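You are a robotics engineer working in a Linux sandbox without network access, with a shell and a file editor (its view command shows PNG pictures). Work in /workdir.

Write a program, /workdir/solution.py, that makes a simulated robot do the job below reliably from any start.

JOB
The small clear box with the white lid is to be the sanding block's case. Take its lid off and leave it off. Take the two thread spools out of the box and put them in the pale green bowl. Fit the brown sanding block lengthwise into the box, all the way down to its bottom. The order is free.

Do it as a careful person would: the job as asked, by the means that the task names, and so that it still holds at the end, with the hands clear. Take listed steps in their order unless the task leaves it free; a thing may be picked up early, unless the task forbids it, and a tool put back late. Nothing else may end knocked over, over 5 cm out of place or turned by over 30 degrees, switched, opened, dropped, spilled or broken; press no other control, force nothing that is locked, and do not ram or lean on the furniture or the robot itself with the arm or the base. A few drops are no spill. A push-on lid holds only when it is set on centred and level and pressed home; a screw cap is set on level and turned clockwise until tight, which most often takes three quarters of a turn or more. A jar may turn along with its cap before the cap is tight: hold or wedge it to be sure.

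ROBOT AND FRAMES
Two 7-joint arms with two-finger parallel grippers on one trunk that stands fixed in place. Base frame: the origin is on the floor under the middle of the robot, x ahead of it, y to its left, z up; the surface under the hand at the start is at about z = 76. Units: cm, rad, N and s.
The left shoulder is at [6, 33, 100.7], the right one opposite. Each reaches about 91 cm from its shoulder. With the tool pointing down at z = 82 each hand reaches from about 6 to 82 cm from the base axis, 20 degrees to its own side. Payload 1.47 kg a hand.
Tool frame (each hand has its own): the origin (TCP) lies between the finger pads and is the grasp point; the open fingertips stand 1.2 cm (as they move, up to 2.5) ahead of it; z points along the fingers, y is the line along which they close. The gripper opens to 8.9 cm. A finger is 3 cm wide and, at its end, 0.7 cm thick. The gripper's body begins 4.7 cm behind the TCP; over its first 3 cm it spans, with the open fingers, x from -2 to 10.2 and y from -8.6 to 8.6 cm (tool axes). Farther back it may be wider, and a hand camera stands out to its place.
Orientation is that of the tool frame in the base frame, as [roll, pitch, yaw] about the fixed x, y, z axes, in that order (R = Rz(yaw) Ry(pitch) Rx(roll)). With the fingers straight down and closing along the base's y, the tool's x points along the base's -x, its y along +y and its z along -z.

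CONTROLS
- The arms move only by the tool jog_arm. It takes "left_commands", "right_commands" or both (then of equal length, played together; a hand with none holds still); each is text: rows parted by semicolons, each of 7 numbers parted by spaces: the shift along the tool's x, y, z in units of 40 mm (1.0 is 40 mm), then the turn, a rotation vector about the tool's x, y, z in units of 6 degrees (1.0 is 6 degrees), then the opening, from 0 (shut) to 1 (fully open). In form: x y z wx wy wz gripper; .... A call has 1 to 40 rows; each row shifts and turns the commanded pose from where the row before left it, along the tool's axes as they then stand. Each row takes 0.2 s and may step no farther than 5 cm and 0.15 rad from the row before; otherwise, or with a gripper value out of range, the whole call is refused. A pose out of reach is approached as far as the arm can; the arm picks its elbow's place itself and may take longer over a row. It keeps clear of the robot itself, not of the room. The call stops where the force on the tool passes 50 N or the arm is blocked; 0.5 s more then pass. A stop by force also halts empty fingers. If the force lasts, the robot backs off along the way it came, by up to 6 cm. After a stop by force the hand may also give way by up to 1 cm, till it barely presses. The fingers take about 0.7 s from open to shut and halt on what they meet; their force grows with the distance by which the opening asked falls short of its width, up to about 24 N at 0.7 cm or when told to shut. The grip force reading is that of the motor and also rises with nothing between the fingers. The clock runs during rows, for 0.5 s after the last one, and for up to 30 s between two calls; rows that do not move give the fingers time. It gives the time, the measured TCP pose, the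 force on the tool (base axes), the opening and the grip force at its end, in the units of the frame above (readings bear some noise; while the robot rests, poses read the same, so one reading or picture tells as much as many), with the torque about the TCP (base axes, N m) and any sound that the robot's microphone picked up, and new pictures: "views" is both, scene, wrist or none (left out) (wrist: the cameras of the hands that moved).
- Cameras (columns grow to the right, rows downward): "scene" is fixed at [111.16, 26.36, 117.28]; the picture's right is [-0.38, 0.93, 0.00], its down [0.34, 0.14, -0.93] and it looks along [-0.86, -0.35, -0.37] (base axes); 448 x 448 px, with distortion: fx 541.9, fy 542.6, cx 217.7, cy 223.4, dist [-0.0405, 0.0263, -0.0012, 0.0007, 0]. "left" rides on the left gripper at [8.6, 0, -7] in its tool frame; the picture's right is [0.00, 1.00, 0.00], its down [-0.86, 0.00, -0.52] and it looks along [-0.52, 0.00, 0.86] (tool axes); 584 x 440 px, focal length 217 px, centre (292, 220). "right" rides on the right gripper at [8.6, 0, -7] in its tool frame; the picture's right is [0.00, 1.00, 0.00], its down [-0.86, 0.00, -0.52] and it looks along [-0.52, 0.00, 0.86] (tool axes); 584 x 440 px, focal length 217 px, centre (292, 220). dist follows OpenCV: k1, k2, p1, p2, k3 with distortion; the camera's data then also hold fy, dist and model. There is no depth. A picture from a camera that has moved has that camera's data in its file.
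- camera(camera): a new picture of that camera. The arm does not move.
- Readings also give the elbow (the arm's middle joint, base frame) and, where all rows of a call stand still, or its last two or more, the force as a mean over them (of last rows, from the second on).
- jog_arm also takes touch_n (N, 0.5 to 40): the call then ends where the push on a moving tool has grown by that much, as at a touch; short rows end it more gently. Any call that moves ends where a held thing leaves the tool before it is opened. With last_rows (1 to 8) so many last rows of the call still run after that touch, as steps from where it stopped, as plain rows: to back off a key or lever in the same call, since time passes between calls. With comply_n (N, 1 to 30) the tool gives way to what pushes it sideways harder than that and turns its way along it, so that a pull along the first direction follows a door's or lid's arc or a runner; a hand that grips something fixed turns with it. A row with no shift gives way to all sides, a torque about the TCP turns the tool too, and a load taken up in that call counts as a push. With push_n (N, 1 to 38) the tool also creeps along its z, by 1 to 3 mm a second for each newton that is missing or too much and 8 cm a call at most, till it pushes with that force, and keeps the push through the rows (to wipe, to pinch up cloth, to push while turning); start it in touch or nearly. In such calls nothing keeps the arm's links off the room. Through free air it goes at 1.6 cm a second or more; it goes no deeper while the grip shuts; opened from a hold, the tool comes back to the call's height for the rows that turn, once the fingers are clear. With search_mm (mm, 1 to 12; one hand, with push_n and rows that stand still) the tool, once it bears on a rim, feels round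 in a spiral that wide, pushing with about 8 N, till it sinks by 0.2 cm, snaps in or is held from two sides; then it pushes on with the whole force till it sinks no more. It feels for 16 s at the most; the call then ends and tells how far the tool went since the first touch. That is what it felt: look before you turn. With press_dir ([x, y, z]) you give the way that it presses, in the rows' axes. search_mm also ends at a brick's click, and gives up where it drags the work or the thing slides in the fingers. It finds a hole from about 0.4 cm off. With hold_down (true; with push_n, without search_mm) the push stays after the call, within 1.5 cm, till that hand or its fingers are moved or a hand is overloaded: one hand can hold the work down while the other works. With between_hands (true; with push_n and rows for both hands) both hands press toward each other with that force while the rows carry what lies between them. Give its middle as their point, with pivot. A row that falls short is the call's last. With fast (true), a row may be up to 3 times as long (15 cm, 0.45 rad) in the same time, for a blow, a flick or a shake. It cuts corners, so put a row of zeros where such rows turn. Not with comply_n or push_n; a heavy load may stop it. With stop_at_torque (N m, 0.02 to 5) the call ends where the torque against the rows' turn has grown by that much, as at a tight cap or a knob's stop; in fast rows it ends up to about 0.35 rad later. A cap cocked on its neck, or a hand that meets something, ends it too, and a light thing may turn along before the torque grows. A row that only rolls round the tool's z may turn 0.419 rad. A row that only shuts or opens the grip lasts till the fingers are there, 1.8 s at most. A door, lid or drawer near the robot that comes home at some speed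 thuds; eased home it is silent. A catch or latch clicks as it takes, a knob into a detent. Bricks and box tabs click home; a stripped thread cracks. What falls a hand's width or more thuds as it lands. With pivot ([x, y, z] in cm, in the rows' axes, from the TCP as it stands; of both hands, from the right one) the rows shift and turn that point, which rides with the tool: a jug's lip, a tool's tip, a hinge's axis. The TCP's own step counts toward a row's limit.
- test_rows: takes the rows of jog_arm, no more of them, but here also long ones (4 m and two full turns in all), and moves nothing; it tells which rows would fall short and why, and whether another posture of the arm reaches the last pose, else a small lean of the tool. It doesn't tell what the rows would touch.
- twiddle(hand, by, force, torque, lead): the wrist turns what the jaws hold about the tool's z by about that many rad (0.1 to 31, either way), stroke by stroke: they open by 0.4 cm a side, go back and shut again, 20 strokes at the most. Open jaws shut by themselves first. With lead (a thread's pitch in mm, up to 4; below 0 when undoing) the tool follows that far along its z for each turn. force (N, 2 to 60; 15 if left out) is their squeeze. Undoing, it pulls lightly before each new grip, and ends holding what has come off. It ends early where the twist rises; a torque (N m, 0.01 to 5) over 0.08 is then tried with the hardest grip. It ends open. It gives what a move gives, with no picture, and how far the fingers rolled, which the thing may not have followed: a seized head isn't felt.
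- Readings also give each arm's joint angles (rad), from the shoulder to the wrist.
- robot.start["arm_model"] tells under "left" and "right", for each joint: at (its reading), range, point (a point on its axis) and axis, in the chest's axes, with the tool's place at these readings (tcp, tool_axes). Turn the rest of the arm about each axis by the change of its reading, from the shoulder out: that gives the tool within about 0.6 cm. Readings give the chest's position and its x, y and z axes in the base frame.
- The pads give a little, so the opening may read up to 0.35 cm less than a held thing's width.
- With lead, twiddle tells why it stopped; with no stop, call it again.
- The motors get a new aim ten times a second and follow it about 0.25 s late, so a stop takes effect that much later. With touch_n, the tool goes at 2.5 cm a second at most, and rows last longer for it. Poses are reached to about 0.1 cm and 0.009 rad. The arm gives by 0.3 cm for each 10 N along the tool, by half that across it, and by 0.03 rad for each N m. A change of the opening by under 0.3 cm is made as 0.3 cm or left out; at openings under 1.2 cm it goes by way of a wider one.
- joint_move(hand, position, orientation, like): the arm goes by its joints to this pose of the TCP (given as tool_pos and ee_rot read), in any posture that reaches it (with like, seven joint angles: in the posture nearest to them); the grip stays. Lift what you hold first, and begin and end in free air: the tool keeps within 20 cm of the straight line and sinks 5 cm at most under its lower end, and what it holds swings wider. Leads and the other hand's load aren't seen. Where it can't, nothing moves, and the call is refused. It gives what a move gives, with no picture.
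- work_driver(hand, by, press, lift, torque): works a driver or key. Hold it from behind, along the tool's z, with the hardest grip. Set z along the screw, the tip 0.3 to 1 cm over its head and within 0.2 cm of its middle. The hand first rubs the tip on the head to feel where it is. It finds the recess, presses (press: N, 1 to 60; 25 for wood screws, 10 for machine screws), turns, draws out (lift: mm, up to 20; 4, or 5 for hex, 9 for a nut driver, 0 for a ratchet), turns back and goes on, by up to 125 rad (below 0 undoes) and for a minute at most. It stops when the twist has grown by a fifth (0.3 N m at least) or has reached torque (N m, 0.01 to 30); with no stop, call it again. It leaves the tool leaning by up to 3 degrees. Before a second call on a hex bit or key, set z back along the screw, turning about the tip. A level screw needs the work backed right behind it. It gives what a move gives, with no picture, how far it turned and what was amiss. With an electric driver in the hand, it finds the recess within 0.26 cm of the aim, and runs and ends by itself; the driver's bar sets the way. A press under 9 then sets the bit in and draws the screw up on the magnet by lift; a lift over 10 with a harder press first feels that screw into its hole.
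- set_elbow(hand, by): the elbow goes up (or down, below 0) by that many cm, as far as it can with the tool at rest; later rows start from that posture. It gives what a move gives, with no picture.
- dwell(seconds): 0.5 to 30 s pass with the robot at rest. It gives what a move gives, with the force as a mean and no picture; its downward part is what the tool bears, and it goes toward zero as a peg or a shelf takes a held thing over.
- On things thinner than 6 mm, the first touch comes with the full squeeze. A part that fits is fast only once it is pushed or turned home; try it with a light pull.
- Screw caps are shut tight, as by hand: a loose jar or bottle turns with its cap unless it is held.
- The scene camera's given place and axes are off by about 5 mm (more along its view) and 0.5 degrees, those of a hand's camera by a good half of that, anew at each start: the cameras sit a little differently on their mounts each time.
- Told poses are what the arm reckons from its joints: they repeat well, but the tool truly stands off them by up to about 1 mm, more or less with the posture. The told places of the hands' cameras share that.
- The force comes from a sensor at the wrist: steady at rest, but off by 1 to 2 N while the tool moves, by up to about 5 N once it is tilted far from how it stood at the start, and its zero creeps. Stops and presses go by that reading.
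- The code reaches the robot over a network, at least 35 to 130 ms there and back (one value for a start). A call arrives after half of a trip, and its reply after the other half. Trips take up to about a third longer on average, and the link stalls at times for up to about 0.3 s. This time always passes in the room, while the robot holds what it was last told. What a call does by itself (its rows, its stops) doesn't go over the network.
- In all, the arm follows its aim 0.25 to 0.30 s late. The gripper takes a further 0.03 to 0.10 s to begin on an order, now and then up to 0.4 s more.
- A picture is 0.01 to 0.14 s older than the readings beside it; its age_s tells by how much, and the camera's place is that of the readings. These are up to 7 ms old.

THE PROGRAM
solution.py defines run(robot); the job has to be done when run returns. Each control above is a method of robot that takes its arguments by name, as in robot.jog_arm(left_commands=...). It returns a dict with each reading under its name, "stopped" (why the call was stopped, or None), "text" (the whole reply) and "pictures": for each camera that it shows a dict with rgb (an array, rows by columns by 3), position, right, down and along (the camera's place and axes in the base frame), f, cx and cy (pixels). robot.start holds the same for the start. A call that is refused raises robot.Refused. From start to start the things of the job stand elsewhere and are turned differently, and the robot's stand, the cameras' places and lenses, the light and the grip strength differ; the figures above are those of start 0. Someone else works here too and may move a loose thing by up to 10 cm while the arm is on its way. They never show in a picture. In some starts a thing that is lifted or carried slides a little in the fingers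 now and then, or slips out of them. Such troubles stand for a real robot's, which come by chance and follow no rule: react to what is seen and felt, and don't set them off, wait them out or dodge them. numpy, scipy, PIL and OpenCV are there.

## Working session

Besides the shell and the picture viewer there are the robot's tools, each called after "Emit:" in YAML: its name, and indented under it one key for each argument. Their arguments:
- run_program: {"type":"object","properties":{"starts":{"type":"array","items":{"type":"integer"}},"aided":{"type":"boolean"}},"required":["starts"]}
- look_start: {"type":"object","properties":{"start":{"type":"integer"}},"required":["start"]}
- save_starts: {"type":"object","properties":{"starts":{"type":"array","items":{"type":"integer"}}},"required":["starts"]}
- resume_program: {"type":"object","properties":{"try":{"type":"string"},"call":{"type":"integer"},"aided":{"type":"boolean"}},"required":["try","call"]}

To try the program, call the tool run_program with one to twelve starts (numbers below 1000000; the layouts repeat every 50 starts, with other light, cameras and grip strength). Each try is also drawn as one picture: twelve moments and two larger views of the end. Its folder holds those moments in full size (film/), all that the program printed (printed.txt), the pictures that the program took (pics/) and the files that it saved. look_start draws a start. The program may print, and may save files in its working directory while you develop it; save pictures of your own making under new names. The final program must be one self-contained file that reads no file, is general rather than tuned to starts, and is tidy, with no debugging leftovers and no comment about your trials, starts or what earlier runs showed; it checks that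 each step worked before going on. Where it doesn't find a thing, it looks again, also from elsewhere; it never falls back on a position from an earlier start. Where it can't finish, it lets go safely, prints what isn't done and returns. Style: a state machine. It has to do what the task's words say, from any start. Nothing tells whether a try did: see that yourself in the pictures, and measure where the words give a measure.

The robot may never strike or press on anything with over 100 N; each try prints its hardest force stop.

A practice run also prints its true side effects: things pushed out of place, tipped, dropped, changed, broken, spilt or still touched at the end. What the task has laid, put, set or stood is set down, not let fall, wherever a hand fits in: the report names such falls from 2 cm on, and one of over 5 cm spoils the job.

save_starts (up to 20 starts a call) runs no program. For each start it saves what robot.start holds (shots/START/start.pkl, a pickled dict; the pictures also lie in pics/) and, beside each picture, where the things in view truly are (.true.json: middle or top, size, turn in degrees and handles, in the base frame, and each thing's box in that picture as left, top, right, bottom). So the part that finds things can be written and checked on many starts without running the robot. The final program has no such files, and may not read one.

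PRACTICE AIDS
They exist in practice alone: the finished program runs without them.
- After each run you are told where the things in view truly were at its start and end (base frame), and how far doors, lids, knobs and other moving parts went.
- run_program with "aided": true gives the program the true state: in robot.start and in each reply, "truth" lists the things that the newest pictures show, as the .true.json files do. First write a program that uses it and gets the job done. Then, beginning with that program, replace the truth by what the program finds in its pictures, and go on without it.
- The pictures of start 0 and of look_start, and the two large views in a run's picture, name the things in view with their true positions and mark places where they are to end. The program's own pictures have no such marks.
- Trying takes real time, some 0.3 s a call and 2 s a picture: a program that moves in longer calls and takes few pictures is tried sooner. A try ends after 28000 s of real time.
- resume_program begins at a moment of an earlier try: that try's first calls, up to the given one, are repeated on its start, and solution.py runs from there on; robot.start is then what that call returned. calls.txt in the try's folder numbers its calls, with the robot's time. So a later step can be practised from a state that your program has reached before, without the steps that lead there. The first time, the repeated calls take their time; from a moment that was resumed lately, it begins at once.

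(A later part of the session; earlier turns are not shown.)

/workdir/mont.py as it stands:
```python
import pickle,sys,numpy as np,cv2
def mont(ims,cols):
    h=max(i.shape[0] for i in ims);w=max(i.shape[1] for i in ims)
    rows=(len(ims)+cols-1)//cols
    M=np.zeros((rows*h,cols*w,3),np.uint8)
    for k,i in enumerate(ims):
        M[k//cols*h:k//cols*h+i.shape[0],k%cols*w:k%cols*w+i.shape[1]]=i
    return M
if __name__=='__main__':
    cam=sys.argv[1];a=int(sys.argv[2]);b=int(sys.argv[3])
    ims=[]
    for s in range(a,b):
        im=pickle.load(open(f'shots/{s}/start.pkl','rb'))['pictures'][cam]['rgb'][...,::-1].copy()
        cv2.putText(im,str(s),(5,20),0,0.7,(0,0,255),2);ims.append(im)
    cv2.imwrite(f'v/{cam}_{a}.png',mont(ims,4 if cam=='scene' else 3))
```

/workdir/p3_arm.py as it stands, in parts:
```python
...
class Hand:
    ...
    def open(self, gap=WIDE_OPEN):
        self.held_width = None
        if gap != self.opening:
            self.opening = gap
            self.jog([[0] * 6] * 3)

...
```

```bash
cd /workdir; cut -c1-170 runs/015*/trace.txt
```

```text
PREPARE 0s n0
      5.8 l [ 39.98  50.04 104.08] -0 -0 -0 F [0.2, 0.2, 0.6] gap 8.87  
     11.7 r [ 40.07 -49.95 104.02] -0 0 0 F [0.0, 0.1, -0.1] gap 8.87  
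SURVEY 12s n0
     15.7 l [ 37.16   6.08 109.94] 0 30 0 F [0.1, -0.1, 0.3] gap 8.87  
CHECK_LID 16s n1
     18.6 l [ 46.97 -10.14  96.04] -0 22 -0 F [0.3, 0.0, 0.1] gap 8.87  
HOLD_BOX 19s n2
     23.8 l [ 40.    49.93 104.12] -0 -0 -0 F [-0.3, 0.1, 0.1] gap 8.87  
     27.6 r [ 55.36 -14.31  98.03] -0 0 -0 F [0.3, 0.1, -0.2] gap 8.87  
     32.7 l [45.28 -9.79 88.77] 0 68 0 F [0.0, 0.3, 0.4] gap 8.87  
     34.5 l [ 45.06 -10.15  85.64] 0 68 -0 F [0.3, 0.5, 0.6] gap 8.87  
     38.1 l [ 46.56 -10.    79.21] 0 68 0 F [0.0, 0.3, 1.0] gap 8.87 5 
     39.6 l [48.13 -9.97 78.65] 0 68 0 F [0.0, 0.3, 0.5] gap 8.87 4 
     41.8 l [52.09 -9.97 78.57] 0 68 0 F [0.2, 0.0, 0.8] gap 8.87 4 
     43.3 l [52.06 -9.97 78.57] 0 68 0 F [0.5, -0.1, 0.7] gap 7.83  
PULL_LID 43s n6
     46.0 r [ 55.5  -14.05  87.29] 1 -0 0 F [-0.1, 0.0, -0.4] gap 2.96  
     47.2 r [ 55.53 -14.25  86.15] -0 0 0 F [-0.1, -0.1, -0.1] gap 2.96 4.0 
     50.0 r [ 55.52 -14.27  84.95] 0 0 0 F [0.0, 0.0, 0.4] gap 2.96 3.0 {'stopped': 'stopped in row 11 (right hand): the force on the tool changed by as mu'}
     51.4 r [ 55.52 -14.27  84.93] -0 0 0 F [0.0, -0.2, -0.3] gap 1.19  {'heard': 'pop'}
     54.0 r [ 55.53 -14.3   86.44] 0 0 0 F [-0.2, 0.0, -0.7] gap 1.19  
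     55.3 r [ 55.5  -14.28  88.46] 0 0 0 F [-0.2, 0.0, -0.6] gap 1.19  
PARK_LID 55s n6
     57.5 r [ 55.45 -34.19  88.56] -0 -0 0 F [-0.1, 0.1, -0.4] gap 1.19  
     60.9 r [ 55.45 -34.36  82.08] 0 0 0 F [-0.2, -0.1, -0.4] gap 1.19 4.0 
     63.7 r [ 55.52 -34.38  80.87] 0 0 -0 F [-0.5, -0.1, 0.4] gap 1.19 3.0 {'stopped': 'stopped in row 11 (right hand): the force on the tool changed by as mu'}
     65.1 r [ 55.52 -34.38  80.87] 0 0 -0 F [-0.3, -0.1, -0.1] gap 2.81  
     67.0 r [ 55.46 -34.39  88.98] 0 0 0 F [-0.3, 0.0, -0.5] gap 2.81  
     68.4 l [52.06 -9.97 78.57] 0 68 0 F [0.3, 0.3, 0.5] gap 8.84  
     70.4 l [46.03 -9.98 79.57] 0 68 0 F [0.2, 0.4, 1.1] gap 8.84  
     72.4 l [46.01 -9.97 89.02] 0 68 0 F [0.1, -0.2, 0.5] gap 8.84  
     74.7 r [ 39.82 -49.87 104.04] -0 0 -0 F [-0.2, 0.3, -0.7] gap 2.81  
CHECK_LID 75s n6
     76.7 l [ 46.94 -10.01  96.02] -0 22 -0 F [-0.3, 0.3, -0.1] gap 8.84  
CHECK_SPOOLS 77s n7
     79.0 l [39.08 15.92 95.99] 0 22 -0 F [-0.1, 0.1, 0.4] gap 8.84  
PICK_SPOOL 79s n8
     81.7 l [55.14 -9.94 89.  ] 0 0 0 F [0.6, 0.5, 0.1] gap 4.12  
     82.7 l [ 54.98 -10.    86.5 ] 0 -0 0 F [0.0, -0.1, 0.4] gap 4.12  
     83.6 l [ 54.97 -10.01  86.51] 0 0 -0 F [-0.1, -0.1, 0.5] gap 4.12  
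     86.7 l [ 54.99 -10.03  80.94] -0 -0 -0 F [0.4, 0.2, 0.8] gap 4.12 4 
     88.2 l [ 55.   -10.04  80.98] -0 0 -0 F [0.4, 0.0, 1.3] gap 2.75  
     89.8 l [ 54.97 -10.03  88.15] -0 -0 -0 F [0.4, -0.4, -0.3] gap 2.75  
PUT_SPOOL 90s n10 left [ 55.   -10.04  80.98] 0 0 0 4.1 3.1
     92.2 l [48.5  16.46 88.11] -21 0 0 F [0.7, 0.2, -0.2] gap 2.73  
     93.2 l [48.6  16.51 88.22] -21 0 -0 F [0.1, -0.1, 0.2] gap 2.73  
     96.2 l [48.63 16.51 82.18] -21 0 -0 F [0.4, 0.4, -0.1] gap 2.73 4.0 
     98.5 l [48.62 16.49 81.22] -21 0 -0 F [0.5, 0.0, 0.3] gap 2.73 3.0 {'stopped': 'stopped in row 8 (left hand): the force on the tool changed by as much'}
    100.0 l [48.62 16.49 81.22] -21 0 -0 F [0.4, -0.1, 0.0] gap 3.6  
    101.9 l [48.74 16.45 89.04] -21 0 -0 F [0.4, 0.3, 0.4] gap 3.6  
CHECK_SPOOLS 102s n12
    103.5 l [39.17 15.89 96.01] 0 22 0 F [0.5, -0.2, 0.5] gap 3.6  
PICK_SPOOL 104s n13
    106.5 l [ 40.12  49.93 104.08] -0 -0 -0 F [0.5, 0.0, 0.2] gap 3.6  
    110.7 r [ 60.97 -10.04  89.11] 0 0 -0 F [-0.4, -0.2, -0.4] gap 4.12  
    112.7 r [61.06 -9.97 86.35] 0 -0 -0 F [-0.4, -0.1, -0.4] gap 4.12  
    113.7 r [60.97 -9.96 86.52] 0 0 0 F [-0.3, -0.1, -0.5] gap 4.12  
    116.8 r [ 60.97 -10.02  80.99] -0 0 -0 F [-0.4, 0.0, -0.6] gap 4.12 4 
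    118.4 r [ 60.96 -10.01  81.  ] -0 0 -0 F [-0.4, -0.1, -0.4] gap 2.75  
    120.0 r [ 60.88 -10.07  88.28] -0 0 -0 F [-0.3, 0.0, -0.8] gap 2.75  
PUT_SPOOL 120s n15 right [ 60.96 -10.01  81.  ] 0 0 0 4.1 3.1
    121.8 r [55.16  6.67 88.3 ] 29 -0 0 F [-0.4, -0.4, -0.4] gap 0.0  {'stopped': 'stopped in row 6 (right hand): the held thing left the tool; the comma'}
RECOVER 122s n15
    123.2 r [55.16  6.69 88.33] 29 0 0 F [-0.3, 0.0, -0.4] gap 0.99  
    124.0 r [55.16  6.67 89.  ] 29 0 0 F [-0.4, -0.2, -0.5] gap 0.99  
SURVEY 124s n15
    128.2 r [ 40.02 -50.   104.1 ] 0 -0 -0 F [-0.3, -0.2, -0.3] gap 0.99  
    131.5 l [ 37.02   5.96 110.1 ] 0 30 0 F [0.1, 0.1, 0.5] gap 8.87  
CHECK_LID 132s n16
    134.4 l [46.95 -9.98 96.03] -0 22 -0 F [0.1, 0.2, 0.0] gap 8.87  
lying {'name': 'thread spool', 'centre': [50.5, -3.0, 78.1], 'size': [2.8, 2.8, 4.3], 'yaw': -132.0, 'tilt': 180, 'foot_top_z': [76.0, 80.3]}
CHECK_SPOOLS 134s n17
    137.5 l [39.29 15.84 95.9 ] -0 22 -0 F [0.3, -0.1, 0.5] gap 8.87  
lying {'name': 'thread spool', 'centre': [50.5, -3.0, 78.1], 'size': [2.8, 2.8, 4.3], 'yaw': -132.0, 'tilt': 180, 'foot_top_z': [76.0, 80.3]}
lying {'name': 'thread spool', 'centre': [50.5, -3.0, 78.1], 'size': [2.8, 2.8, 4.3], 'yaw': -132.0, 'tilt': 180, 'foot_top_z': [76.0, 80.3]}
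PICK_SPOOL 138s n18
    140.1 l [50.56 -2.95 88.98] -45 -0 0 F [0.0, 0.2, 0.1] gap 4.09  
    141.1 l [50.54 -2.97 86.59] -45 -0 -0 F [0.0, -0.5, 0.1] gap 4.09  
lying {'name': 'thread spool', 'centre': [50.5, -3.0, 78.1], 'size': [2.8, 2.8, 4.3], 'yaw': -132.0, 'tilt': 180, 'foot_top_z': [76.0, 80.3]}
    142.0 l [50.46 -3.03 86.46] -45 0 -0 F [0.1, -0.1, 0.2] gap 4.09  
    145.1 l [50.49 -2.98 80.6 ] -45 0 0 F [0.0, 0.0, -0.1] gap 4.09 4 
lying {'name': 'thread spool', 'centre': [50.5, -3.0, 78.1], 'size': [2.8, 2.8, 4.3], 'yaw': -132.0, 'tilt': 180, 'foot_top_z': [76.0, 80.3]}
    146.6 l [50.59 -2.95 80.64] -45 -0 0 F [0.2, 0.0, 0.5] gap 2.75  
    148.4 l [50.5  -3.02 88.3 ] -45 -0 0 F [0.8, 0.4, -0.4] gap 2.75  
PUT_SPOOL 148s n20 left [50.59 -2.95 80.64] -45 0 0 4.1 0.2
    150.2 l [51.85 15.35 88.27] -21 0 0 F [0.6, -0.1, -0.4] gap 2.75  
lying {'name': 'thread spool', 'centre': [51.9, 15.4, 85.8], 'size': [2.8, 2.8, 4.3], 'yaw': -108.0, 'tilt': 180, 'foot_top_z': [83.6, 88.0]}
    151.2 l [51.87 15.37 88.37] -21 0 0 F [0.3, 0.4, -0.5] gap 2.75  
    154.4 l [51.86 15.43 82.16] -21 -0 0 F [0.7, -0.2, -0.1] gap 2.73 4.0 
    156.8 l [51.87 15.39 81.31] -21 -0 -0 F [-0.1, 0.4, 0.4] gap 2.73 3.0 {'stopped': 'stopped in row 9 (left hand): the force on the tool changed by as much'}
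    158.5 l [51.87 15.39 81.31] -21 -0 -0 F [0.2, 0.3, 0.4] gap 3.6  
    160.3 l [51.82 15.4  88.96] -21 -0 -0 F [0.1, -0.1, 0.2] gap 3.6  
CHECK_SPOOLS 160s n22
    162.1 l [39.2  15.98 96.03] -0 22 -0 F [0.0, 0.1, -0.2] gap 3.6  
lying {'name': 'thread spool', 'centre': [51.8, 15.4, 78.5], 'size': [2.8, 2.8, 4.3], 'yaw': -102.0, 'tilt': 180, 'foot_top_z': [76.4, 80.7]}
lying {'name': 'thread spool', 'centre': [51.8, 15.4, 78.5], 'size': [2.8, 2.8, 4.3], 'yaw': -102.0, 'tilt': 180, 'foot_top_z': [76.4, 80.7]}
CHECK_BLOCK 162s n23
    163.9 l [52.94  9.47 95.87] 0 21 0 F [0.2, -0.1, 0.6] gap 3.6  
PICK_BLOCK 164s n24
    167.2 l [62.83  4.68 89.04] 77 30 -0 F [0.1, 0.3, 0.0] gap 7.77  
    168.3 l [62.83  4.89 86.48] 77 30 -0 F [0.8, 0.0, 0.3] gap 7.77  
    169.2 l [62.86  4.8  86.45] 77 30 0 F [0.7, 0.0, -0.1] gap 7.77  
    172.8 l [62.84  4.79 78.97] 77 30 -0 F [0.2, 0.2, -0.2] gap 7.77 4 
    174.4 l [62.89  4.71 79.06] 77 30 -0 F [0.7, -0.1, -0.3] gap 6.21  
    176.2 l [62.86  4.72 86.66] 77 30 -0 F [0.3, 0.5, -0.4] gap 6.21  
FIT_BLOCK 176s n26 left [62.89  4.71 79.06] 77 30 0 7.8 -14.4
    179.2 l [54.53 -1.03 91.67] -0 -3 -0 F [0.4, 0.3, -0.5] gap 6.21  
    180.6 l [ 54.64 -10.07  91.7 ] -0 -3 -0 F [0.5, 0.0, -0.2] gap 6.21  
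    181.6 l [ 54.58 -10.1   91.66] -0 -3 -0 F [0.2, 0.0, -0.1] gap 6.21  
    185.4 l [ 54.55 -10.06  85.35] 0 -3 -0 F [0.4, 0.0, -0.1] gap 6.21 4 
    186.4 l [ 55.12 -10.12  85.36] 1 -3 0 F [0.2, 0.1, -0.4] gap 6.21 4 
    188.4 l [ 55.15 -10.09  84.85] 0 -3 -0 F [0.1, -0.3, 0.8] gap 6.21 3.0 {'stopped': 'stopped in row 7 (left hand): the force on the tool changed by as much'}
    189.8 l [ 55.15 -10.09  84.85] 0 -3 -0 F [0.4, 0.0, 0.2] gap 7.19  
    191.0 l [ 55.14 -10.03  89.05] 0 -3 -0 F [0.5, -0.1, 0.0] gap 7.19  
CHECK_BLOCK 191s n28
    192.5 l [47.43 -9.93 96.03] -0 22 -1 F [0.2, 0.6, 0.5] gap 7.19  
SEAT_BLOCK 192s n29
    194.2 l [47.37 -9.94 96.02] -0 22 -0 F [0.2, 0.0, 0.3] gap 0.0  
    196.0 l [60.51 -9.97 88.1 ] 0 15 0 F [0.5, -0.2, -0.2] gap 0.0  
    198.8 l [60.59 -9.98 83.86] 0 15 0 F [0.0, -0.4, 0.2] gap 0.0 4 
    203.0 l [60.61 -9.98 82.68] 0 15 0 F [0.1, -0.2, 1.0] gap 0.0 8 {'stopped': 'stopped in row 18 (left hand): the force on the tool changed by as muc'}
    204.4 l [ 60.52 -10.    88.22] -0 15 -0 F [0.6, -0.2, 0.4] gap 0.0  
    206.4 l [54.8  -9.99 88.31] -0 0 0 F [0.5, 0.1, 0.1] gap 0.0  
    209.6 l [54.72 -9.98 83.87] 0 0 0 F [0.2, -0.1, -0.1] gap 0.0 4 
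    213.8 l [ 54.82 -10.02  83.11] 0 -0 -0 F [0.2, 0.5, 1.3] gap 0.0 18 {'stopped': 'stopped in row 18 (left hand): the force on the tool changed by as muc'}
    215.3 l [54.75 -9.92 88.36] -0 -0 -0 F [0.4, -0.1, 0.1] gap 0.0  
    216.5 l [ 60.5  -10.03  88.26] -0 15 0 F [0.0, 0.3, 0.7] gap 0.0  
    219.7 l [ 60.61 -10.06  83.7 ] 0 15 -0 F [0.6, -0.1, 0.2] gap 0.0 4 
    223.6 l [ 60.67 -10.09  82.68] 0 15 -0 F [-0.1, 0.5, 1.4] gap 0.0 8 {'stopped': 'stopped in row 17 (left hand): the force on the tool changed by as muc'}
    225.0 l [ 60.46 -10.01  88.19] -0 15 -0 F [0.2, 0.1, 0.2] gap 0.0  
CHECK_LID 225s n29
    225.8 l [60.48 -9.96 89.06] -0 15 -0 F [0.4, -0.2, 0.5] gap 0.0  
    227.7 l [ 46.98 -10.06  95.9 ] 0 22 0 F [0.1, -0.2, 0.1] gap 0.0  
CHECK_SPOOLS 228s n30
    230.0 l [39.25 15.93 96.11] 0 22 -0 F [0.4, -0.3, 0.7] gap 0.0  
lying {'name': 'thread spool', 'centre': [51.8, 15.4, 78.5], 'size': [2.8, 2.8, 4.3], 'yaw': -102.0, 'tilt': 180, 'foot_top_z': [76.4, 80.7]}
lying {'name': 'thread spool', 'centre': [51.8, 15.4, 78.5], 'size': [2.8, 2.8, 4.3], 'yaw': -102.0, 'tilt': 180, 'foot_top_z': [76.4, 80.7]}
CHECK_BLOCK 230s n31
    233.1 l [47.1  -9.92 96.  ] -0 22 0 F [0.6, -0.2, 0.1] gap 0.0  
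    234.1 r [ 39.99 -49.96 104.05] 0 -0 -0 F [-0.5, -0.1, -0.2] gap 0.99  
    235.5 l [46.99 -9.96 96.  ] -0 22 0 F [0.3, -0.3, 0.8] gap 0.99  
    240.5 l [ 40.06  49.86 104.05] -0 -0 0 F [0.0, -0.4, 0.5] gap 0.99  
PREPARE 0s n0
      5.8 l [ 40.05  50.01 104.07] 0 -0 -0 F [0.0, -0.1, 0.0] gap 8.87  
     11.6 r [ 40.01 -49.99 103.91] 0 0 0 F [0.3, -0.2, 0.0] gap 8.87  
SURVEY 12s n0
     14.8 l [ 36.92   5.96 109.97] 0 30 -0 F [0.0, -0.2, -0.1] gap 8.87  
CHECK_LID 15s n1
     17.9 l [51.98 -9.96 96.09] -0 22 0 F [-0.1, -0.2, 0.0] gap 8.87  
HOLD_BOX 18s n2
     22.9 l [ 40.14  49.96 103.7 ] -0 -0 -0 F [-0.1, -0.2, 0.0] gap 8.87  
     25.9 r [ 60.6  -14.21  97.91] -0 0 -0 F [0.2, -0.1, 0.4] gap 8.87  
     31.0 l [50.17 -9.98 88.92] 0 68 -0 F [0.1, -0.3, 0.1] gap 8.87  
     32.1 l [50.09 -9.92 85.62] -0 68 0 F [0.1, 0.3, -0.1] gap 8.87  
     35.6 l [ 51.54 -10.04  79.23] -0 68 0 F [0.0, -0.1, 0.0] gap 8.87 5 
     37.1 l [53.14 -9.97 78.54] -0 68 -0 F [-0.2, 0.0, -0.1] gap 8.87 4 
     39.3 l [ 57.14 -10.01  78.6 ] 0 68 -0 F [0.1, -0.2, -0.1] gap 8.87 4 
     40.9 l [ 57.12 -10.01  78.62] 0 68 -0 F [0.1, -0.2, 0.0] gap 7.87  
PULL_LID 41s n6
     42.8 r [ 60.47 -14.22  87.46] -0 -0 0 F [0.2, -0.3, 0.1] gap 2.94  
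     44.0 r [ 60.55 -14.23  86.03] -0 -0 0 F [0.3, -0.2, -0.1] gap 2.94 4.0 
     46.7 r [ 60.54 -14.2   84.85] -0 -0 0 F [0.1, -0.3, 0.6] gap 2.94 3.0 {'stopped': 'stopped in row 11 (right hand): the force on the tool changed by as mu'}
     48.1 r [ 60.54 -14.22  84.87] 0 -0 0 F [-0.6, -1.4, 0.7] gap 1.21  {'heard': 'pop'}
     50.7 r [ 60.58 -14.17  86.39] -0 -0 0 F [0.2, -0.1, -0.5] gap 1.21  
     51.9 r [ 60.56 -14.18  88.45] 0 -0 0 F [0.2, -0.2, -0.5] gap 1.21  
PARK_LID 52s n6
     54.3 r [ 59.58 -34.18  88.41] 0 -0 0 F [0.2, 0.1, -0.2] gap 1.21  
     57.5 r [ 59.54 -34.12  82.01] 0 -0 0 F [0.2, -0.2, -0.4] gap 1.21 4.0 
     60.3 r [ 59.62 -34.18  80.84] -0 -0 0 F [0.3, -0.2, -0.1] gap 1.21 3.0 {'stopped': 'stopped in row 11 (right hand): the force on the tool changed by as mu'}
     61.7 r [ 59.63 -34.18  80.84] -0 -0 0 F [0.3, -0.3, -0.1] gap 2.79  
     63.5 r [ 59.53 -34.13  88.98] -0 0 -0 F [0.1, -0.1, -0.2] gap 2.79  
     64.9 l [ 57.12 -10.    78.62] 0 68 -0 F [-0.3, -0.1, -0.4] gap 8.87  
     67.0 l [ 51.13 -10.01  79.67] 0 68 -0 F [0.0, -0.1, -0.4] gap 8.87  
     69.1 l [ 51.06 -10.01  88.94] 0 68 -0 F [-0.3, 0.0, -0.1] gap 8.87  
     72.3 r [ 40.1  -49.95 103.96] -0 -0 -0 F [0.3, -0.2, -0.2] gap 2.79  
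CHECK_LID 72s n6
     74.3 l [ 51.96 -10.12  95.97] 0 22 0 F [-0.3, 0.1, -0.3] gap 8.87  
CHECK_SPOOLS 74s n7
     76.2 l [43.06  5.88 95.9 ] -0 22 -0 F [0.2, 0.1, -0.4] gap 8.87  
PICK_SPOOL 76s n8
     80.3 l [ 40.    49.87 104.19] -0 -0 0 F [-0.2, 0.0, -0.3] gap 8.87  
     83.7 r [ 59.97 -10.04  88.98] 0 -0 -0 F [0.5, -0.2, 0.2] gap 4.12  
     85.4 r [ 59.98 -10.03  86.49] -0 -0 -0 F [0.3, -0.1, 0.0] gap 4.12  
     86.3 r [ 59.98 -10.03  86.49] -0 -0 -0 F [0.4, -0.1, 0.0] gap 4.12  
     89.1 r [ 59.95 -10.05  81.02] 0 -0 -0 F [0.4, -0.1, -0.2] gap 4.12 4 
     90.8 r [ 59.95 -10.04  81.  ] 0 -0 -0 F [0.2, -0.1, -0.1] gap 2.76  
     92.4 r [ 59.93 -10.04  88.26] 0 -0 -0 F [0.3, -0.2, -0.1] gap 2.76  
PUT_SPOOL 92s n10 right [ 59.95 -10.04  81.  ] 0 0 0 4.1 3.1
     94.2 r [52.51  4.7  88.22] 39 0 -0 F [0.5, -0.1, -0.3] gap 2.76  
     95.0 r [52.64  4.65 88.2 ] 39 0 0 F [0.4, -0.1, -0.3] gap 2.76  
     98.0 r [52.61  4.59 82.25] 39 -0 -0 F [0.3, -0.2, -0.1] gap 2.76 4.0 
    101.0 r [52.61  4.73 81.01] 39 -0 -0 F [0.5, -0.2, 0.3] gap 2.76 3.0 {'stopped': 'stopped in row 12 (right hand): the force on the tool changed by as mu'}
    102.5 r [52.58  4.7  80.99] 39 -0 -0 F [0.5, -0.1, -0.1] gap 3.72  
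    104.3 r [52.62  4.61 89.  ] 39 0 -0 F [0.2, -0.2, -0.1] gap 3.72  
CHECK_SPOOLS 104s n12
    106.4 r [42.9   5.83 96.04] -0 22 0 F [0.4, -0.2, -0.4] gap 3.72  
PICK_SPOOL 106s n13
    109.1 r [65.97 -9.98 88.98] 0 -0 -0 F [0.5, -0.2, -0.3] gap 4.12  
    110.2 r [65.99 -9.96 86.53] 0 0 0 F [0.2, -0.3, -0.1] gap 4.12  
    111.1 r [ 66.   -10.04  86.51] 0 -0 -0 F [0.4, -0.2, -0.1] gap 4.12  
    114.1 r [66.02 -9.99 80.92] -0 -0 0 F [0.3, -0.1, 0.1] gap 4.12 4 
    115.8 r [ 66.03 -10.    80.94] -0 -0 0 F [0.4, -0.2, 0.2] gap 2.76  
    117.3 r [66.05 -9.99 88.18] -0 -0 0 F [0.2, -0.2, -0.7] gap 2.76  
PUT_SPOOL 117s n15 right [ 66.03 -10.    80.94] 0 0 0 4.1 3.1
    119.3 r [55.24  6.97 88.25] 39 -0 0 F [0.1, 0.0, -0.3] gap 2.76  
    120.2 r [55.35  6.91 88.13] 39 0 -0 F [0.4, -0.2, -0.3] gap 2.76  
    123.2 r [55.15  6.88 82.25] 39 0 -0 F [0.4, -0.1, -0.1] gap 2.76 4.0 
    126.3 r [55.09  6.89 80.95] 39 -0 0 F [0.5, -0.1, 0.4] gap 2.76 3.0 {'stopped': 'stopped in row 13 (right hand): the force on the tool changed by as mu'}
    127.8 r [55.09  6.88 80.95] 39 -0 0 F [0.4, -0.2, -0.1] gap 3.72  
< truncated lines 212-296 >
....88  
PICK_SPOOL 76s n8
     80.6 l [ 40.01  49.86 104.18] -0 -0 0 F [0.3, -0.1, 0.0] gap 8.88  
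     84.0 r [60.14 -9.96 89.06] -0 0 -0 F [0.4, -0.1, 0.3] gap 4.12  
     85.1 r [ 59.93 -10.08  86.51] 0 0 0 F [0.4, -0.3, 0.1] gap 4.12  
     86.0 r [60.   -9.93 86.47] -0 0 -0 F [0.4, 0.2, 0.2] gap 4.12  
     88.9 r [ 59.95 -10.02  81.  ] -0 -0 0 F [0.4, 0.1, 0.1] gap 4.12 4 
     90.7 r [ 59.97 -10.06  81.02] -0 -0 0 F [0.6, -0.1, 0.3] gap 2.76  
     92.3 r [ 59.93 -10.13  88.24] 0 -0 -0 F [0.2, 0.2, -0.3] gap 2.76  
PUT_SPOOL 92s n10 right [ 59.97 -10.06  81.02] 0 0 0 4.1 3.1
     94.1 r [50.97  4.   88.26] 39 -0 -0 F [0.4, -0.1, -0.1] gap 2.72  
     95.1 r [50.84  3.97 88.23] 40 -0 0 F [0.2, -0.1, 0.0] gap 2.72  
     98.2 r [50.97  4.05 82.23] 39 -0 0 F [0.1, 0.1, -0.1] gap 2.72 4.0 
    100.0 r [50.89  4.04 81.61] 39 -0 0 F [0.2, 0.0, 0.4] gap 2.72 3.0 {'stopped': 'stopped in row 6 (right hand): the force on the tool changed by as muc'}
    101.6 r [50.89  4.04 81.61] 39 -0 0 F [0.0, 0.0, 0.4] gap 3.6  
    103.2 r [50.89  4.05 89.  ] 39 -0 0 F [0.3, 0.0, -0.1] gap 3.6  
CHECK_SPOOLS 103s n12
    105.3 r [41.22  4.99 96.04] 0 22 0 F [0.4, -0.6, -0.6] gap 3.6  
PICK_SPOOL 105s n13
    109.1 r [ 65.92 -10.04  88.92] -90 0 -0 F [0.2, 0.0, 0.0] gap 4.12  
    110.1 r [ 66.01 -10.05  86.47] -90 -0 0 F [0.3, 0.1, 0.2] gap 4.12  
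    111.3 r [ 66.   -10.    89.02] -90 -0 0 F [0.4, 0.1, 0.0] gap 4.12  
    112.1 r [63.11 -9.49 88.89] -90 -0 0 F [0.2, -0.2, 0.1] gap 4.12  
    113.2 r [63.05 -9.37 86.61] -90 -0 -0 F [0.3, 0.3, 0.2] gap 4.12  
    114.2 r [63.07 -9.35 86.52] -90 -0 0 F [0.4, 0.1, 0.0] gap 4.12  
    117.2 r [63.15 -9.4  80.95] -90 -0 -0 F [0.4, 0.1, 0.3] gap 4.12 4 
    118.8 r [63.16 -9.4  80.99] -90 -0 -0 F [0.3, 0.1, 0.5] gap 2.76  
    120.5 r [63.12 -9.35 88.2 ] -90 -0 -0 F [0.2, -0.1, -0.4] gap 2.76  
PUT_SPOOL 120s n16 right [63.16 -9.4  80.99] -90 0 0 4.1 1.0
    125.0 r [53.51  6.15 88.2 ] 39 -0 -0 F [0.3, 0.0, -0.2] gap 2.72  
    126.0 r [53.44  6.27 88.21] 39 0 0 F [0.4, 0.0, -0.2] gap 2.72  
    129.0 r [53.51  6.24 82.19] 40 -0 -0 F [0.5, 0.1, 0.0] gap 2.72 4.0 
    131.2 r [53.54  6.28 81.33] 40 -0 -0 F [0.2, 0.4, 0.3] gap 2.72 3.0 {'stopped': 'stopped in row 8 (right hand): the force on the tool changed by as muc'}
    132.8 r [53.54  6.28 81.33] 40 -0 -0 F [0.1, 0.1, 0.2] gap 3.6  
    134.7 r [53.53  6.25 89.05] 40 0 -0 F [0.2, 0.1, -0.1] gap 3.6  
CHECK_SPOOLS 135s n18
    136.9 r [41.22  5.07 95.94] 0 22 0 F [0.2, -0.8, -0.4] gap 3.6  
CHECK_BLOCK 137s n19
    139.3 r [65.78  2.   95.84] -0 22 -0 F [-0.1, -1.1, -0.2] gap 3.6  
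PICK_BLOCK 139s n20
    142.8 r [76.06 -2.23 89.05] 85 15 -10 F [-0.3, -0.8, 1.0] gap 7.84  
    143.8 r [76.08 -2.19 86.46] 85 15 -10 F [0.0, -0.6, 1.1] gap 7.84  
    144.8 r [76.11 -2.22 86.49] 85 15 -10 F [0.0, -0.6, 0.9] gap 7.84  
    148.4 r [76.15 -2.18 79.38] 85 15 -10 F [-0.1, -0.8, 0.7] gap 7.84 4 
    150.0 r [76.17 -2.15 79.45] 85 15 -10 F [-0.1, -0.7, 0.6] gap 6.48  
    151.8 r [76.15 -2.17 86.94] 85 15 -10 F [-0.2, -0.9, 0.2] gap 6.48  
SET_ASIDE 152s n22 right [76.17 -2.15 79.45] 85 15 -10 7.8 4.8
RECOVER 152s n22
    158.2 r [76.24 -2.31 79.44] 85 15 -10 F [-0.2, -0.9, 0.8] gap 6.48 3 {'stopped': 'stopped in row 28 (right hand): the force on the tool changed by as mu'}
    159.7 r [76.24 -2.31 79.44] 85 15 -10 F [0.1, -1.1, 0.8] gap 7.44  
    161.7 r [76.1  -2.28 89.04] 85 15 -10 F [0.1, -0.7, 0.3] gap 7.44  
SURVEY 162s n22
    166.1 r [ 39.92 -50.1  103.89] -0 0 0 F [0.4, 0.0, 0.1] gap 7.44  
    170.1 l [ 37.     6.06 109.98] 0 30 0 F [-0.6, -0.3, -0.1] gap 8.88  
CHECK_LID 170s n23
    172.5 l [52.06 -9.99 96.09] -0 22 0 F [-0.1, -0.8, -0.1] gap 8.88  
CHECK_SPOOLS 172s n24
    174.5 l [41.23  5.12 95.84] 0 22 -0 F [-0.1, 0.0, 0.1] gap 8.88  
CHECK_BLOCK 174s n25
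    177.6 l [65.83  1.66 96.11] -0 22 0 F [-0.3, -0.2, -0.2] gap 8.88  
PICK_BLOCK 178s n26
    181.7 l [ 40.06  50.09 104.1 ] -0 0 -0 F [0.5, 0.0, 0.0] gap 8.88  
    186.1 r [76.55 -3.31 89.19] 85 45 -0 F [0.0, -1.5, 3.4] gap 7.16  
    187.3 r [76.41 -3.23 86.34] 85 45 0 F [0.0, -1.2, 2.6] gap 7.16  
    188.3 r [76.49 -3.18 86.5 ] 85 45 -0 F [-0.2, -1.0, 2.5] gap 7.16  
    192.3 r [76.52 -3.31 79.29] 85 45 0 F [-0.1, -1.6, 3.0] gap 7.16 4 {'stopped': 'stopped in row 16 (right hand): the force on the tool changed by as mu'}
    193.9 r [76.4  -3.32 79.3 ] 85 45 0 F [-0.1, -1.5, 2.9] gap 6.2  
    195.7 r [76.4  -3.33 86.89] 85 45 0 F [0.0, -1.6, 1.8] gap 6.2  
FIT_BLOCK 196s n28 right [76.4  -3.32 79.3 ] 85 45 0 7.1 3.5
    199.0 r [59.27 -1.07 91.94] 0 14 1 F [0.4, -0.4, -0.4] gap 6.2  
    200.5 r [59.11 -9.92 91.87] -0 13 -0 F [0.5, -0.5, -0.7] gap 6.2  
    201.4 r [59.11 -9.92 91.84] -0 14 0 F [0.4, -0.5, -0.8] gap 6.2  
    205.3 r [59.21 -9.93 85.6 ] -0 14 0 F [0.1, -0.4, -0.5] gap 6.2 4 
    206.3 r [59.69 -9.98 85.53] -0 14 0 F [0.2, -0.4, -0.4] gap 6.2 4 
    208.5 r [59.68 -9.92 84.98] -0 14 0 F [0.1, -0.7, 0.6] gap 6.2 3.0 {'stopped': 'stopped in row 8 (right hand): the force on the tool changed by as muc'}
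    209.9 r [59.6  -9.98 84.99] -0 14 1 F [0.5, -0.6, -0.1] gap 7.2  
    211.2 r [59.61 -9.93 89.04] -0 14 1 F [0.6, -0.7, -0.3] gap 7.2  
CHECK_BLOCK 211s n30
    212.6 r [52.33 -9.97 96.02] -0 22 -0 F [0.4, -1.1, -0.3] gap 7.2  
SEAT_BLOCK 213s n31
    214.6 r [52.32 -9.97 96.02] -0 22 -0 F [0.4, -1.0, -0.4] gap 0.0  
    217.1 r [66.18 -9.93 88.38] 0 0 -0 F [0.2, 0.0, 0.1] gap 0.0  
    220.1 r [ 66.16 -10.    83.83] -0 -0 0 F [0.4, 0.2, 0.2] gap 0.0 4 
    224.4 r [66.22 -9.96 82.38] -0 -0 0 F [0.2, -0.2, 0.7] gap 0.0 8 {'stopped': 'stopped in row 19 (right hand): the force on the tool changed by as mu'}
    225.9 r [ 66.13 -10.04  88.27] 0 -0 -0 F [0.4, 0.2, -0.3] gap 0.0  
    227.7 r [59.88 -9.98 88.33] -0 -0 0 F [0.2, 0.1, 0.1] gap 0.0  
    230.7 r [59.7  -9.98 83.78] -0 0 -0 F [0.5, -0.5, -0.1] gap 0.0 4 
    234.9 r [59.85 -9.92 83.09] 0 0 0 F [0.7, 0.2, 1.2] gap 0.0 18 {'stopped': 'stopped in row 18 (right hand): the force on the tool changed by as mu'}
    236.3 r [ 59.74 -10.05  88.3 ] 0 -0 -0 F [0.2, 0.0, -0.3] gap 0.0  
    237.5 r [ 66.15 -10.07  88.31] 0 -0 -0 F [0.4, 0.0, -0.1] gap 0.0  
    240.6 r [66.15 -9.87 83.86] -0 0 -0 F [0.4, 0.2, 0.1] gap 0.0 4 
    245.1 r [66.29 -9.81 82.36] -0 0 -0 F [0.3, -0.2, 0.9] gap 0.0 8 {'stopped': 'stopped in row 20 (right hand): the force on the tool changed by as mu'}
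    246.6 r [ 66.09 -10.11  88.36] -0 0 -0 F [0.2, 0.4, -0.2] gap 0.0  
CHECK_LID 247s n31
    247.4 r [ 66.09 -10.09  89.02] -0 0 -0 F [0.2, 0.1, 0.0] gap 0.0  
    249.1 r [ 51.98 -10.02  96.03] -0 22 0 F [0.4, -1.0, -0.6] gap 0.0  
CHECK_SPOOLS 249s n32
    251.0 r [41.29  5.09 95.96] 0 22 -0 F [0.8, -0.9, -0.4] gap 0.0  
CHECK_BLOCK 251s n33
    253.0 r [ 52.01 -10.02  96.04] 0 22 -0 F [0.7, -1.0, -0.6] gap 0.0  
    254.8 l [ 39.99  50.03 104.  ] -0 -0 0 F [0.3, -0.2, 0.3] gap 8.88  
    256.2 r [ 51.99 -10.01  96.03] 0 22 -0 F [0.5, -0.8, -0.7] gap 1.0  
    259.4 r [ 39.87 -50.03 103.94] -0 0 0 F [0.4, 0.2, 0.1] gap 1.0  
PREPARE 0s n0
      5.8 l [ 39.94  50.06 103.98] 0 0 -0 F [0.3, 0.2, 0.0] gap 8.88  
     11.6 r [ 40.04 -50.01 103.97] 0 -0 0 F [0.1, 0.5, 0.4] gap 8.88  
SURVEY 12s n0
     15.0 l [ 36.93   5.9  109.98] -0 30 0 F [-0.2, 0.2, -0.1] gap 8.88  
CHECK_LID 15s n1
     18.2 l [ 57.12 -19.9   96.02] 0 22 -0 F [0.0, 0.0, 0.5] gap 8.88  
HOLD_BOX 18s n2
     23.2 l [ 40.05  50.05 104.03] -0 0 -0 F [0.4, 0.1, 0.2] gap 8.88  
     26.0 r [ 65.62 -24.37  97.9 ] 0 -0 -0 F [-0.2, 0.1, 0.0] gap 8.88  
     30.9 l [ 55.44 -19.88  89.09] 0 68 -0 F [0.3, -0.2, -0.1] gap 8.88  
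     31.9 l [ 55.06 -19.97  85.65] -0 68 0 F [-0.3, 0.2, -0.5] gap 8.88  
     35.3 l [ 56.51 -20.08  79.14] 0 68 -0 F [-0.2, -0.2, -0.4] gap 8.88 5 
     36.8 l [ 58.08 -19.93  78.54] 0 68 -0 F [-0.3, -0.1, -0.7] gap 8.88 4 
     39.2 l [ 62.07 -19.98  78.59] 0 68 0 F [-0.2, -0.2, -0.7] gap 8.88 4 
     40.6 l [ 62.07 -19.97  78.61] 0 68 0 F [-0.4, 0.1, -0.4] gap 7.84  
PULL_LID 41s n6
     42.5 r [ 65.58 -24.26  87.47] -0 0 -0 F [0.2, 0.4, -0.4] gap 2.96  
     43.7 r [ 65.4  -24.17  86.05] 0 0 -0 F [0.1, 0.2, -0.1] gap 2.96 4.0 
     46.7 r [ 65.54 -24.14  84.83] -0 0 -0 F [0.2, 0.1, 0.3] gap 3.0 3.0 {'stopped': 'stopped in row 12 (right hand): the force on the tool changed by as mu'}
     48.3 r [ 65.54 -24.19  84.85] -0 -0 -0 F [0.7, -1.5, 0.2] gap 1.2  {'heard': 'pop'}
     50.9 r [ 65.56 -24.13  86.3 ] -0 -0 0 F [0.6, -0.2, -0.6] gap 1.2  
     52.1 r [ 65.54 -24.14  88.31] -0 -0 0 F [0.1, 0.3, -0.3] gap 1.2  
PARK_LID 52s n6
     54.4 r [ 65.58 -44.14  88.32] -0 -0 0 F [0.0, 0.2, 0.0] gap 1.2  
     57.6 r [ 65.57 -44.18  81.96] -0 -0 0 F [0.0, 0.3, -0.6] gap 1.2 4.0 
     60.5 r [ 65.59 -44.19  80.78] -0 -0 0 F [0.3, 0.1, 0.3] gap 1.2 3.0 {'stopped': 'stopped in row 12 (right hand): the force on the tool changed by as mu'}
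     61.9 r [ 65.59 -44.19  80.78] -0 -0 0 F [0.1, 0.0, -0.1] gap 2.81  
     63.7 r [ 65.58 -44.16  89.02] -0 0 0 F [0.0, 0.2, -0.4] gap 2.81  
     65.1 l [ 62.05 -19.98  78.58] 0 68 0 F [-0.3, -0.1, -0.7] gap 8.84  
     67.1 l [ 56.02 -19.99  79.61] 0 68 0 F [-0.1, 0.3, -0.5] gap 8.84  
     69.1 l [ 56.05 -19.99  88.9 ] 0 68 0 F [-0.1, 0.1, -0.4] gap 8.84  
     71.5 r [ 39.94 -49.94 103.93] -0 0 -0 F [0.4, 0.4, -0.6] gap 2.81  
CHECK_LID 72s n6
     73.7 l [ 56.93 -20.02  95.99] 0 22 0 F [-0.1, 0.0, -0.3] gap 8.84  
CHECK_SPOOLS 74s n7
     76.5 l [56.82 15.25 95.96] -0 22 -0 F [-0.2, 0.0, -0.4] gap 8.84  
PICK_SPOOL 76s n8
     80.4 l [ 40.14  49.96 103.98] -0 0 -0 F [0.0, 0.3, 0.1] gap 8.84  
     83.4 r [ 64.65 -20.    88.95] -0 10 -0 F [0.2, 0.2, -0.5] gap 4.12  
     84.4 r [ 64.48 -19.96  86.57] 0 10 0 F [0.1, 0.4, -0.1] gap 4.12  
     85.5 r [ 64.62 -20.01  86.5 ] -0 10 0 F [-0.1, 0.5, -0.2] gap 4.12  
     88.5 r [ 64.57 -20.01  80.97] -0 10 -0 F [-0.1, 0.6, -0.2] gap 4.12 4 
     90.0 r [ 64.56 -20.    80.96] -0 10 -0 F [0.0, 0.5, -0.1] gap 2.76  
     91.5 r [ 64.59 -20.02  88.28] -0 10 -0 F [-0.3, 0.8, -0.2] gap 2.76  
PUT_SPOOL 92s n10 right [ 64.56 -20.    80.96] 0 10 0 4.1 5.5
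     94.2 r [65.55 13.53 88.38] 38 26 0 F [0.4, 0.3, 0.1] gap 2.76  
     95.0 r [65.62 13.59 88.2 ] 38 26 0 F [0.4, 0.4, -0.5] gap 2.76  
     98.0 r [65.56 13.46 82.3 ] 38 26 -0 F [0.3, 0.5, 0.1] gap 2.76 4.0 
    101.1 r [65.59 13.58 80.98] 38 26 0 F [0.8, 0.2, 0.6] gap 2.76 3.0 {'stopped': 'stopped in row 13 (right hand): the force on the tool changed by as mu'}
    102.6 r [65.59 13.58 80.99] 38 26 0 F [0.5, 0.0, 0.1] gap 3.64  
    104.4 r [65.67 13.52 89.01] 38 26 0 F [0.2, 0.4, -0.3] gap 3.64  
CHECK_SPOOLS 104s n12
    106.2 r [56.75 15.28 95.94] -0 22 -0 F [0.4, 0.0, -0.2] gap 3.6  
PICK_SPOOL 106s n13
    109.3 r [ 70.68 -19.77  89.02] 1 10 0 F [-0.1, 0.9, 0.1] gap 4.12  
    110.3 r [ 70.61 -20.14  86.42] -0 10 -0 F [0.2, 0.4, 0.2] gap 4.12  
    111.2 r [ 70.53 -20.05  86.56] -0 10 -0 F [0.1, 0.3, 0.0] gap 4.12  
    114.2 r [ 70.56 -19.96  80.94] -0 10 -0 F [0.0, -0.1, 0.1] gap 4.12 4 
    115.7 r [ 70.55 -19.96  80.94] -0 10 -0 F [-0.3, -0.1, 0.4] gap 2.76  
    117.2 r [ 70.57 -19.99  88.18] -0 10 -0 F [0.2, 0.3, -0.4] gap 2.76  
PUT_SPOOL 117s n15 right [ 70.55 -19.96  80.94] 0 10 0 4.1 5.3
    120.2 r [68.11 15.73 88.21] 38 26 0 F [0.6, 0.2, -0.2] gap 2.76  
    121.1 r [68.26 15.67 88.26] 38 26 -0 F [0.7, 0.1, 0.1] gap 2.76  
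    124.1 r [68.22 15.68 82.16] 38 26 -0 F [0.8, 0.2, 0.0] gap 2.76 4.0 
    126.3 r [68.23 15.74 81.62] 38 26 0 F [0.6, 0.2, 1.0] gap 2.76 3.0 {'stopped': 'stopped in row 8 (right hand): the force on the tool changed by as muc'}
    127.7 r [68.22 15.75 81.62] 38 26 0 F [0.5, 0.1, 0.2] gap 3.64  
    129.3 r [68.2  15.66 88.93] 38 26 0 F [0.3, 0.2, 0.1] gap 3.64  
CHECK_SPOOLS 129s n17
    131.3 r [56.81 15.26 96.12] 0 22 -0 F [0.0, 0.0, 0.1] gap 3.64  
CHECK_BLOCK 131s n18
    134.1 r [68.01 -4.26 95.99] 0 22 0 F [0.3, 0.0, 0.0] gap 3.64  
PICK_BLOCK 134s n19
    136.5 r [74.77 -6.49 88.94] 25 30 -0 F [0.4, 0.0, 0.1] gap 7.75  
    137.5 r [74.62 -6.39 86.53] 25 30 -0 F [0.3, -0.1, 0.0] gap 7.75  
    138.3 r [74.7  -6.36 86.55] 25 30 -0 F [0.6, 0.0, 0.0] gap 7.75  
    142.2 r [74.74 -6.37 78.9 ] 25 30 0 F [0.4, -0.2, 0.2] gap 7.75 4 
    143.6 r [74.72 -6.33 78.91] 25 30 -0 F [0.5, -0.1, 0.0] gap 6.2  
    145.6 r [74.74 -6.39 86.45] 25 30 -0 F [0.6, 0.3, -0.5] gap 6.2  
FIT_BLOCK 146s n21 right [74.72 -6.33 78.91] 25 30 0 7.8 -14.1
    147.7 r [ 64.66 -11.01  91.65] -0 -3 -0 F [-0.6, -0.4, 0.1] gap 6.2  
    149.1 r [ 64.77 -19.93  91.58] -1 -4 0 F [0.1, 0.2, -0.7] gap 6.2  
    150.0 r [ 64.66 -19.98  91.55] -1 -3 -0 F [0.2, 0.2, -0.7] gap 6.2  
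    153.8 r [ 64.77 -19.93  85.36] 0 -4 -0 F [0.0, -0.1, -0.4] gap 6.2 4 
    154.8 r [ 65.18 -20.    85.29] -0 -4 -0 F [-0.1, 0.1, -0.5] gap 6.2 4 
    156.9 r [ 65.16 -19.91  84.5 ] -0 -3 -0 F [-0.1, 0.4, 0.5] gap 6.2 3.0 {'stopped': 'stopped in row 7 (right hand): the force on the tool changed by as muc'}
    158.3 r [ 65.16 -19.91  84.51] -0 -3 -0 F [0.0, 0.1, -0.1] gap 7.21  
    159.5 r [ 65.14 -19.98  88.98] -1 -3 -0 F [-0.2, 0.2, -0.1] gap 7.21  
CHECK_BLOCK 160s n23
    161.1 r [ 57.32 -19.95  96.07] 0 22 0 F [0.1, -0.1, 0.1] gap 7.21  
SEAT_BLOCK 161s n24
    162.9 r [ 57.34 -19.97  96.05] 0 22 0 F [0.0, -0.1, -0.1] gap 0.0  
    164.7 r [ 71.3  -20.04  88.27] -0 0 -0 F [0.0, 0.1, -0.1] gap 0.0  
    167.7 r [ 71.31 -19.97  83.91] -0 -0 0 F [-0.2, 0.2, 0.1] gap 0.0 4 
    172.4 r [ 71.38 -19.98  82.28] 0 -0 0 F [-0.5, 0.0, 0.8] gap 0.0 8 {'stopped': 'stopped in row 21 (right hand): the force on the tool changed by as mu'}
    174.0 r [ 71.2  -19.99  88.36] -0 0 0 F [-0.1, 0.0, 0.0] gap 0.0  
    175.8 r [ 64.96 -20.04  88.29] 0 0 0 F [-0.1, 0.1, 0.0] gap 0.0  
    178.8 r [ 64.87 -20.02  83.84] -0 0 0 F [-0.1, 0.1, 0.1] gap 0.0 4 
    183.1 r [ 64.98 -19.98  83.01] -0 0 0 F [0.2, 0.4, 0.8] gap 0.0 18 {'stopped': 'stopped in row 19 (right hand): the force on the tool changed by as mu'}
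    184.4 r [ 64.74 -20.04  88.31] 0 -0 0 F [-0.2, -0.1, -0.1] gap 0.0  
    185.4 r [ 71.41 -19.93  88.43] -0 -0 0 F [0.3, 0.7, 0.6] gap 0.0  
    188.4 r [ 71.24 -20.06  83.78] 0 -0 -0 F [-0.2, 0.4, 0.1] gap 0.0 4 
    192.9 r [ 71.28 -20.07  82.29] -0 -0 0 F [-0.7, 0.0, 0.4] gap 0.0 8 {'stopped': 'stopped in row 20 (right hand): the force on the tool changed by as mu'}
    194.6 r [ 71.29 -20.1   88.29] 0 -0 0 F [-0.1, 0.3, -0.6] gap 0.0  
CHECK_LID 195s n24
    195.4 r [ 71.21 -20.11  89.  ] 0 -0 0 F [-0.2, 0.3, -0.1] gap 0.0  
    197.1 r [ 57.04 -19.91  95.92] 0 22 -0 F [0.0, 0.7, -0.4] gap 0.0  
CHECK_SPOOLS 197s n25
    199.9 r [56.97 15.27 96.12] -0 22 -0 F [0.4, 0.3, 0.2] gap 0.0  
CHECK_BLOCK 200s n26
    202.8 r [ 57.15 -19.96  95.8 ] 0 22 0 F [-0.5, 0.6, -0.3] gap 0.0  
    203.7 l [ 39.99  50.01 104.01] -0 0 0 F [0.1, -0.2, 0.0] gap 8.84  
    205.1 r [ 57.17 -19.99  95.81] -0 22 0 F [-0.3, 0.7, -0.4] gap 1.0  
    207.9 r [ 39.98 -50.15 103.85] 0 0 0 F [-0.2, 0.3, -0.2] gap 1.0  
```

```bash
cd /workdir; cat > data.py <<'EOF'
import pickle,glob,cv2,numpy as np,sys
from mont import mont
def load(f):
    r=pickle.load(open(f,'rb'));r['picture']['rgb']=cv2.imdecode(r.pop('png'),1);r['file']=f
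    r['tag']=f.split('/')[1].replace('_start','s')+':'+f[-7:-4];return r
def files(pat): return sorted(glob.glob('runs/%s/look*.pkl'%pat))
def sheet(ims,tags,cols,out='v/a.png',scale=1):
    o=[]
    for im,t in zip(ims,tags):
        im=cv2.resize(im,None,fx=scale,fy=scale,interpolation=cv2.INTER_AREA if scale<1 else cv2.INTER_CUBIC).copy();cv2.putText(im,t,(3,12),0,0.42,(0,0,255),1);o.append(im)
    cv2.imwrite(out,mont(o,cols))
if __name__=='__main__':
    R=[load(f) for f in files(sys.argv[1])]
    if len(sys.argv)>2: R=[R[int(i)] for i in sys.argv[2:]]
    n=len(R);cols=2 if n<=4 else 3 if n<=9 else 4 if n<=16 else 5
    sheet([r['picture']['rgb'][:380,:,::-1] for r in R],[r['tag']+' '+r['state']+' '+r['hand'][0] for r in R],cols,scale=min(1,3.2/cols))
EOF
python data.py 015_start23 0 1 2 5 6 7 8 9 10 11 12 14 16 18 19 20 21 28 29 30
```

```text
(no output)
```

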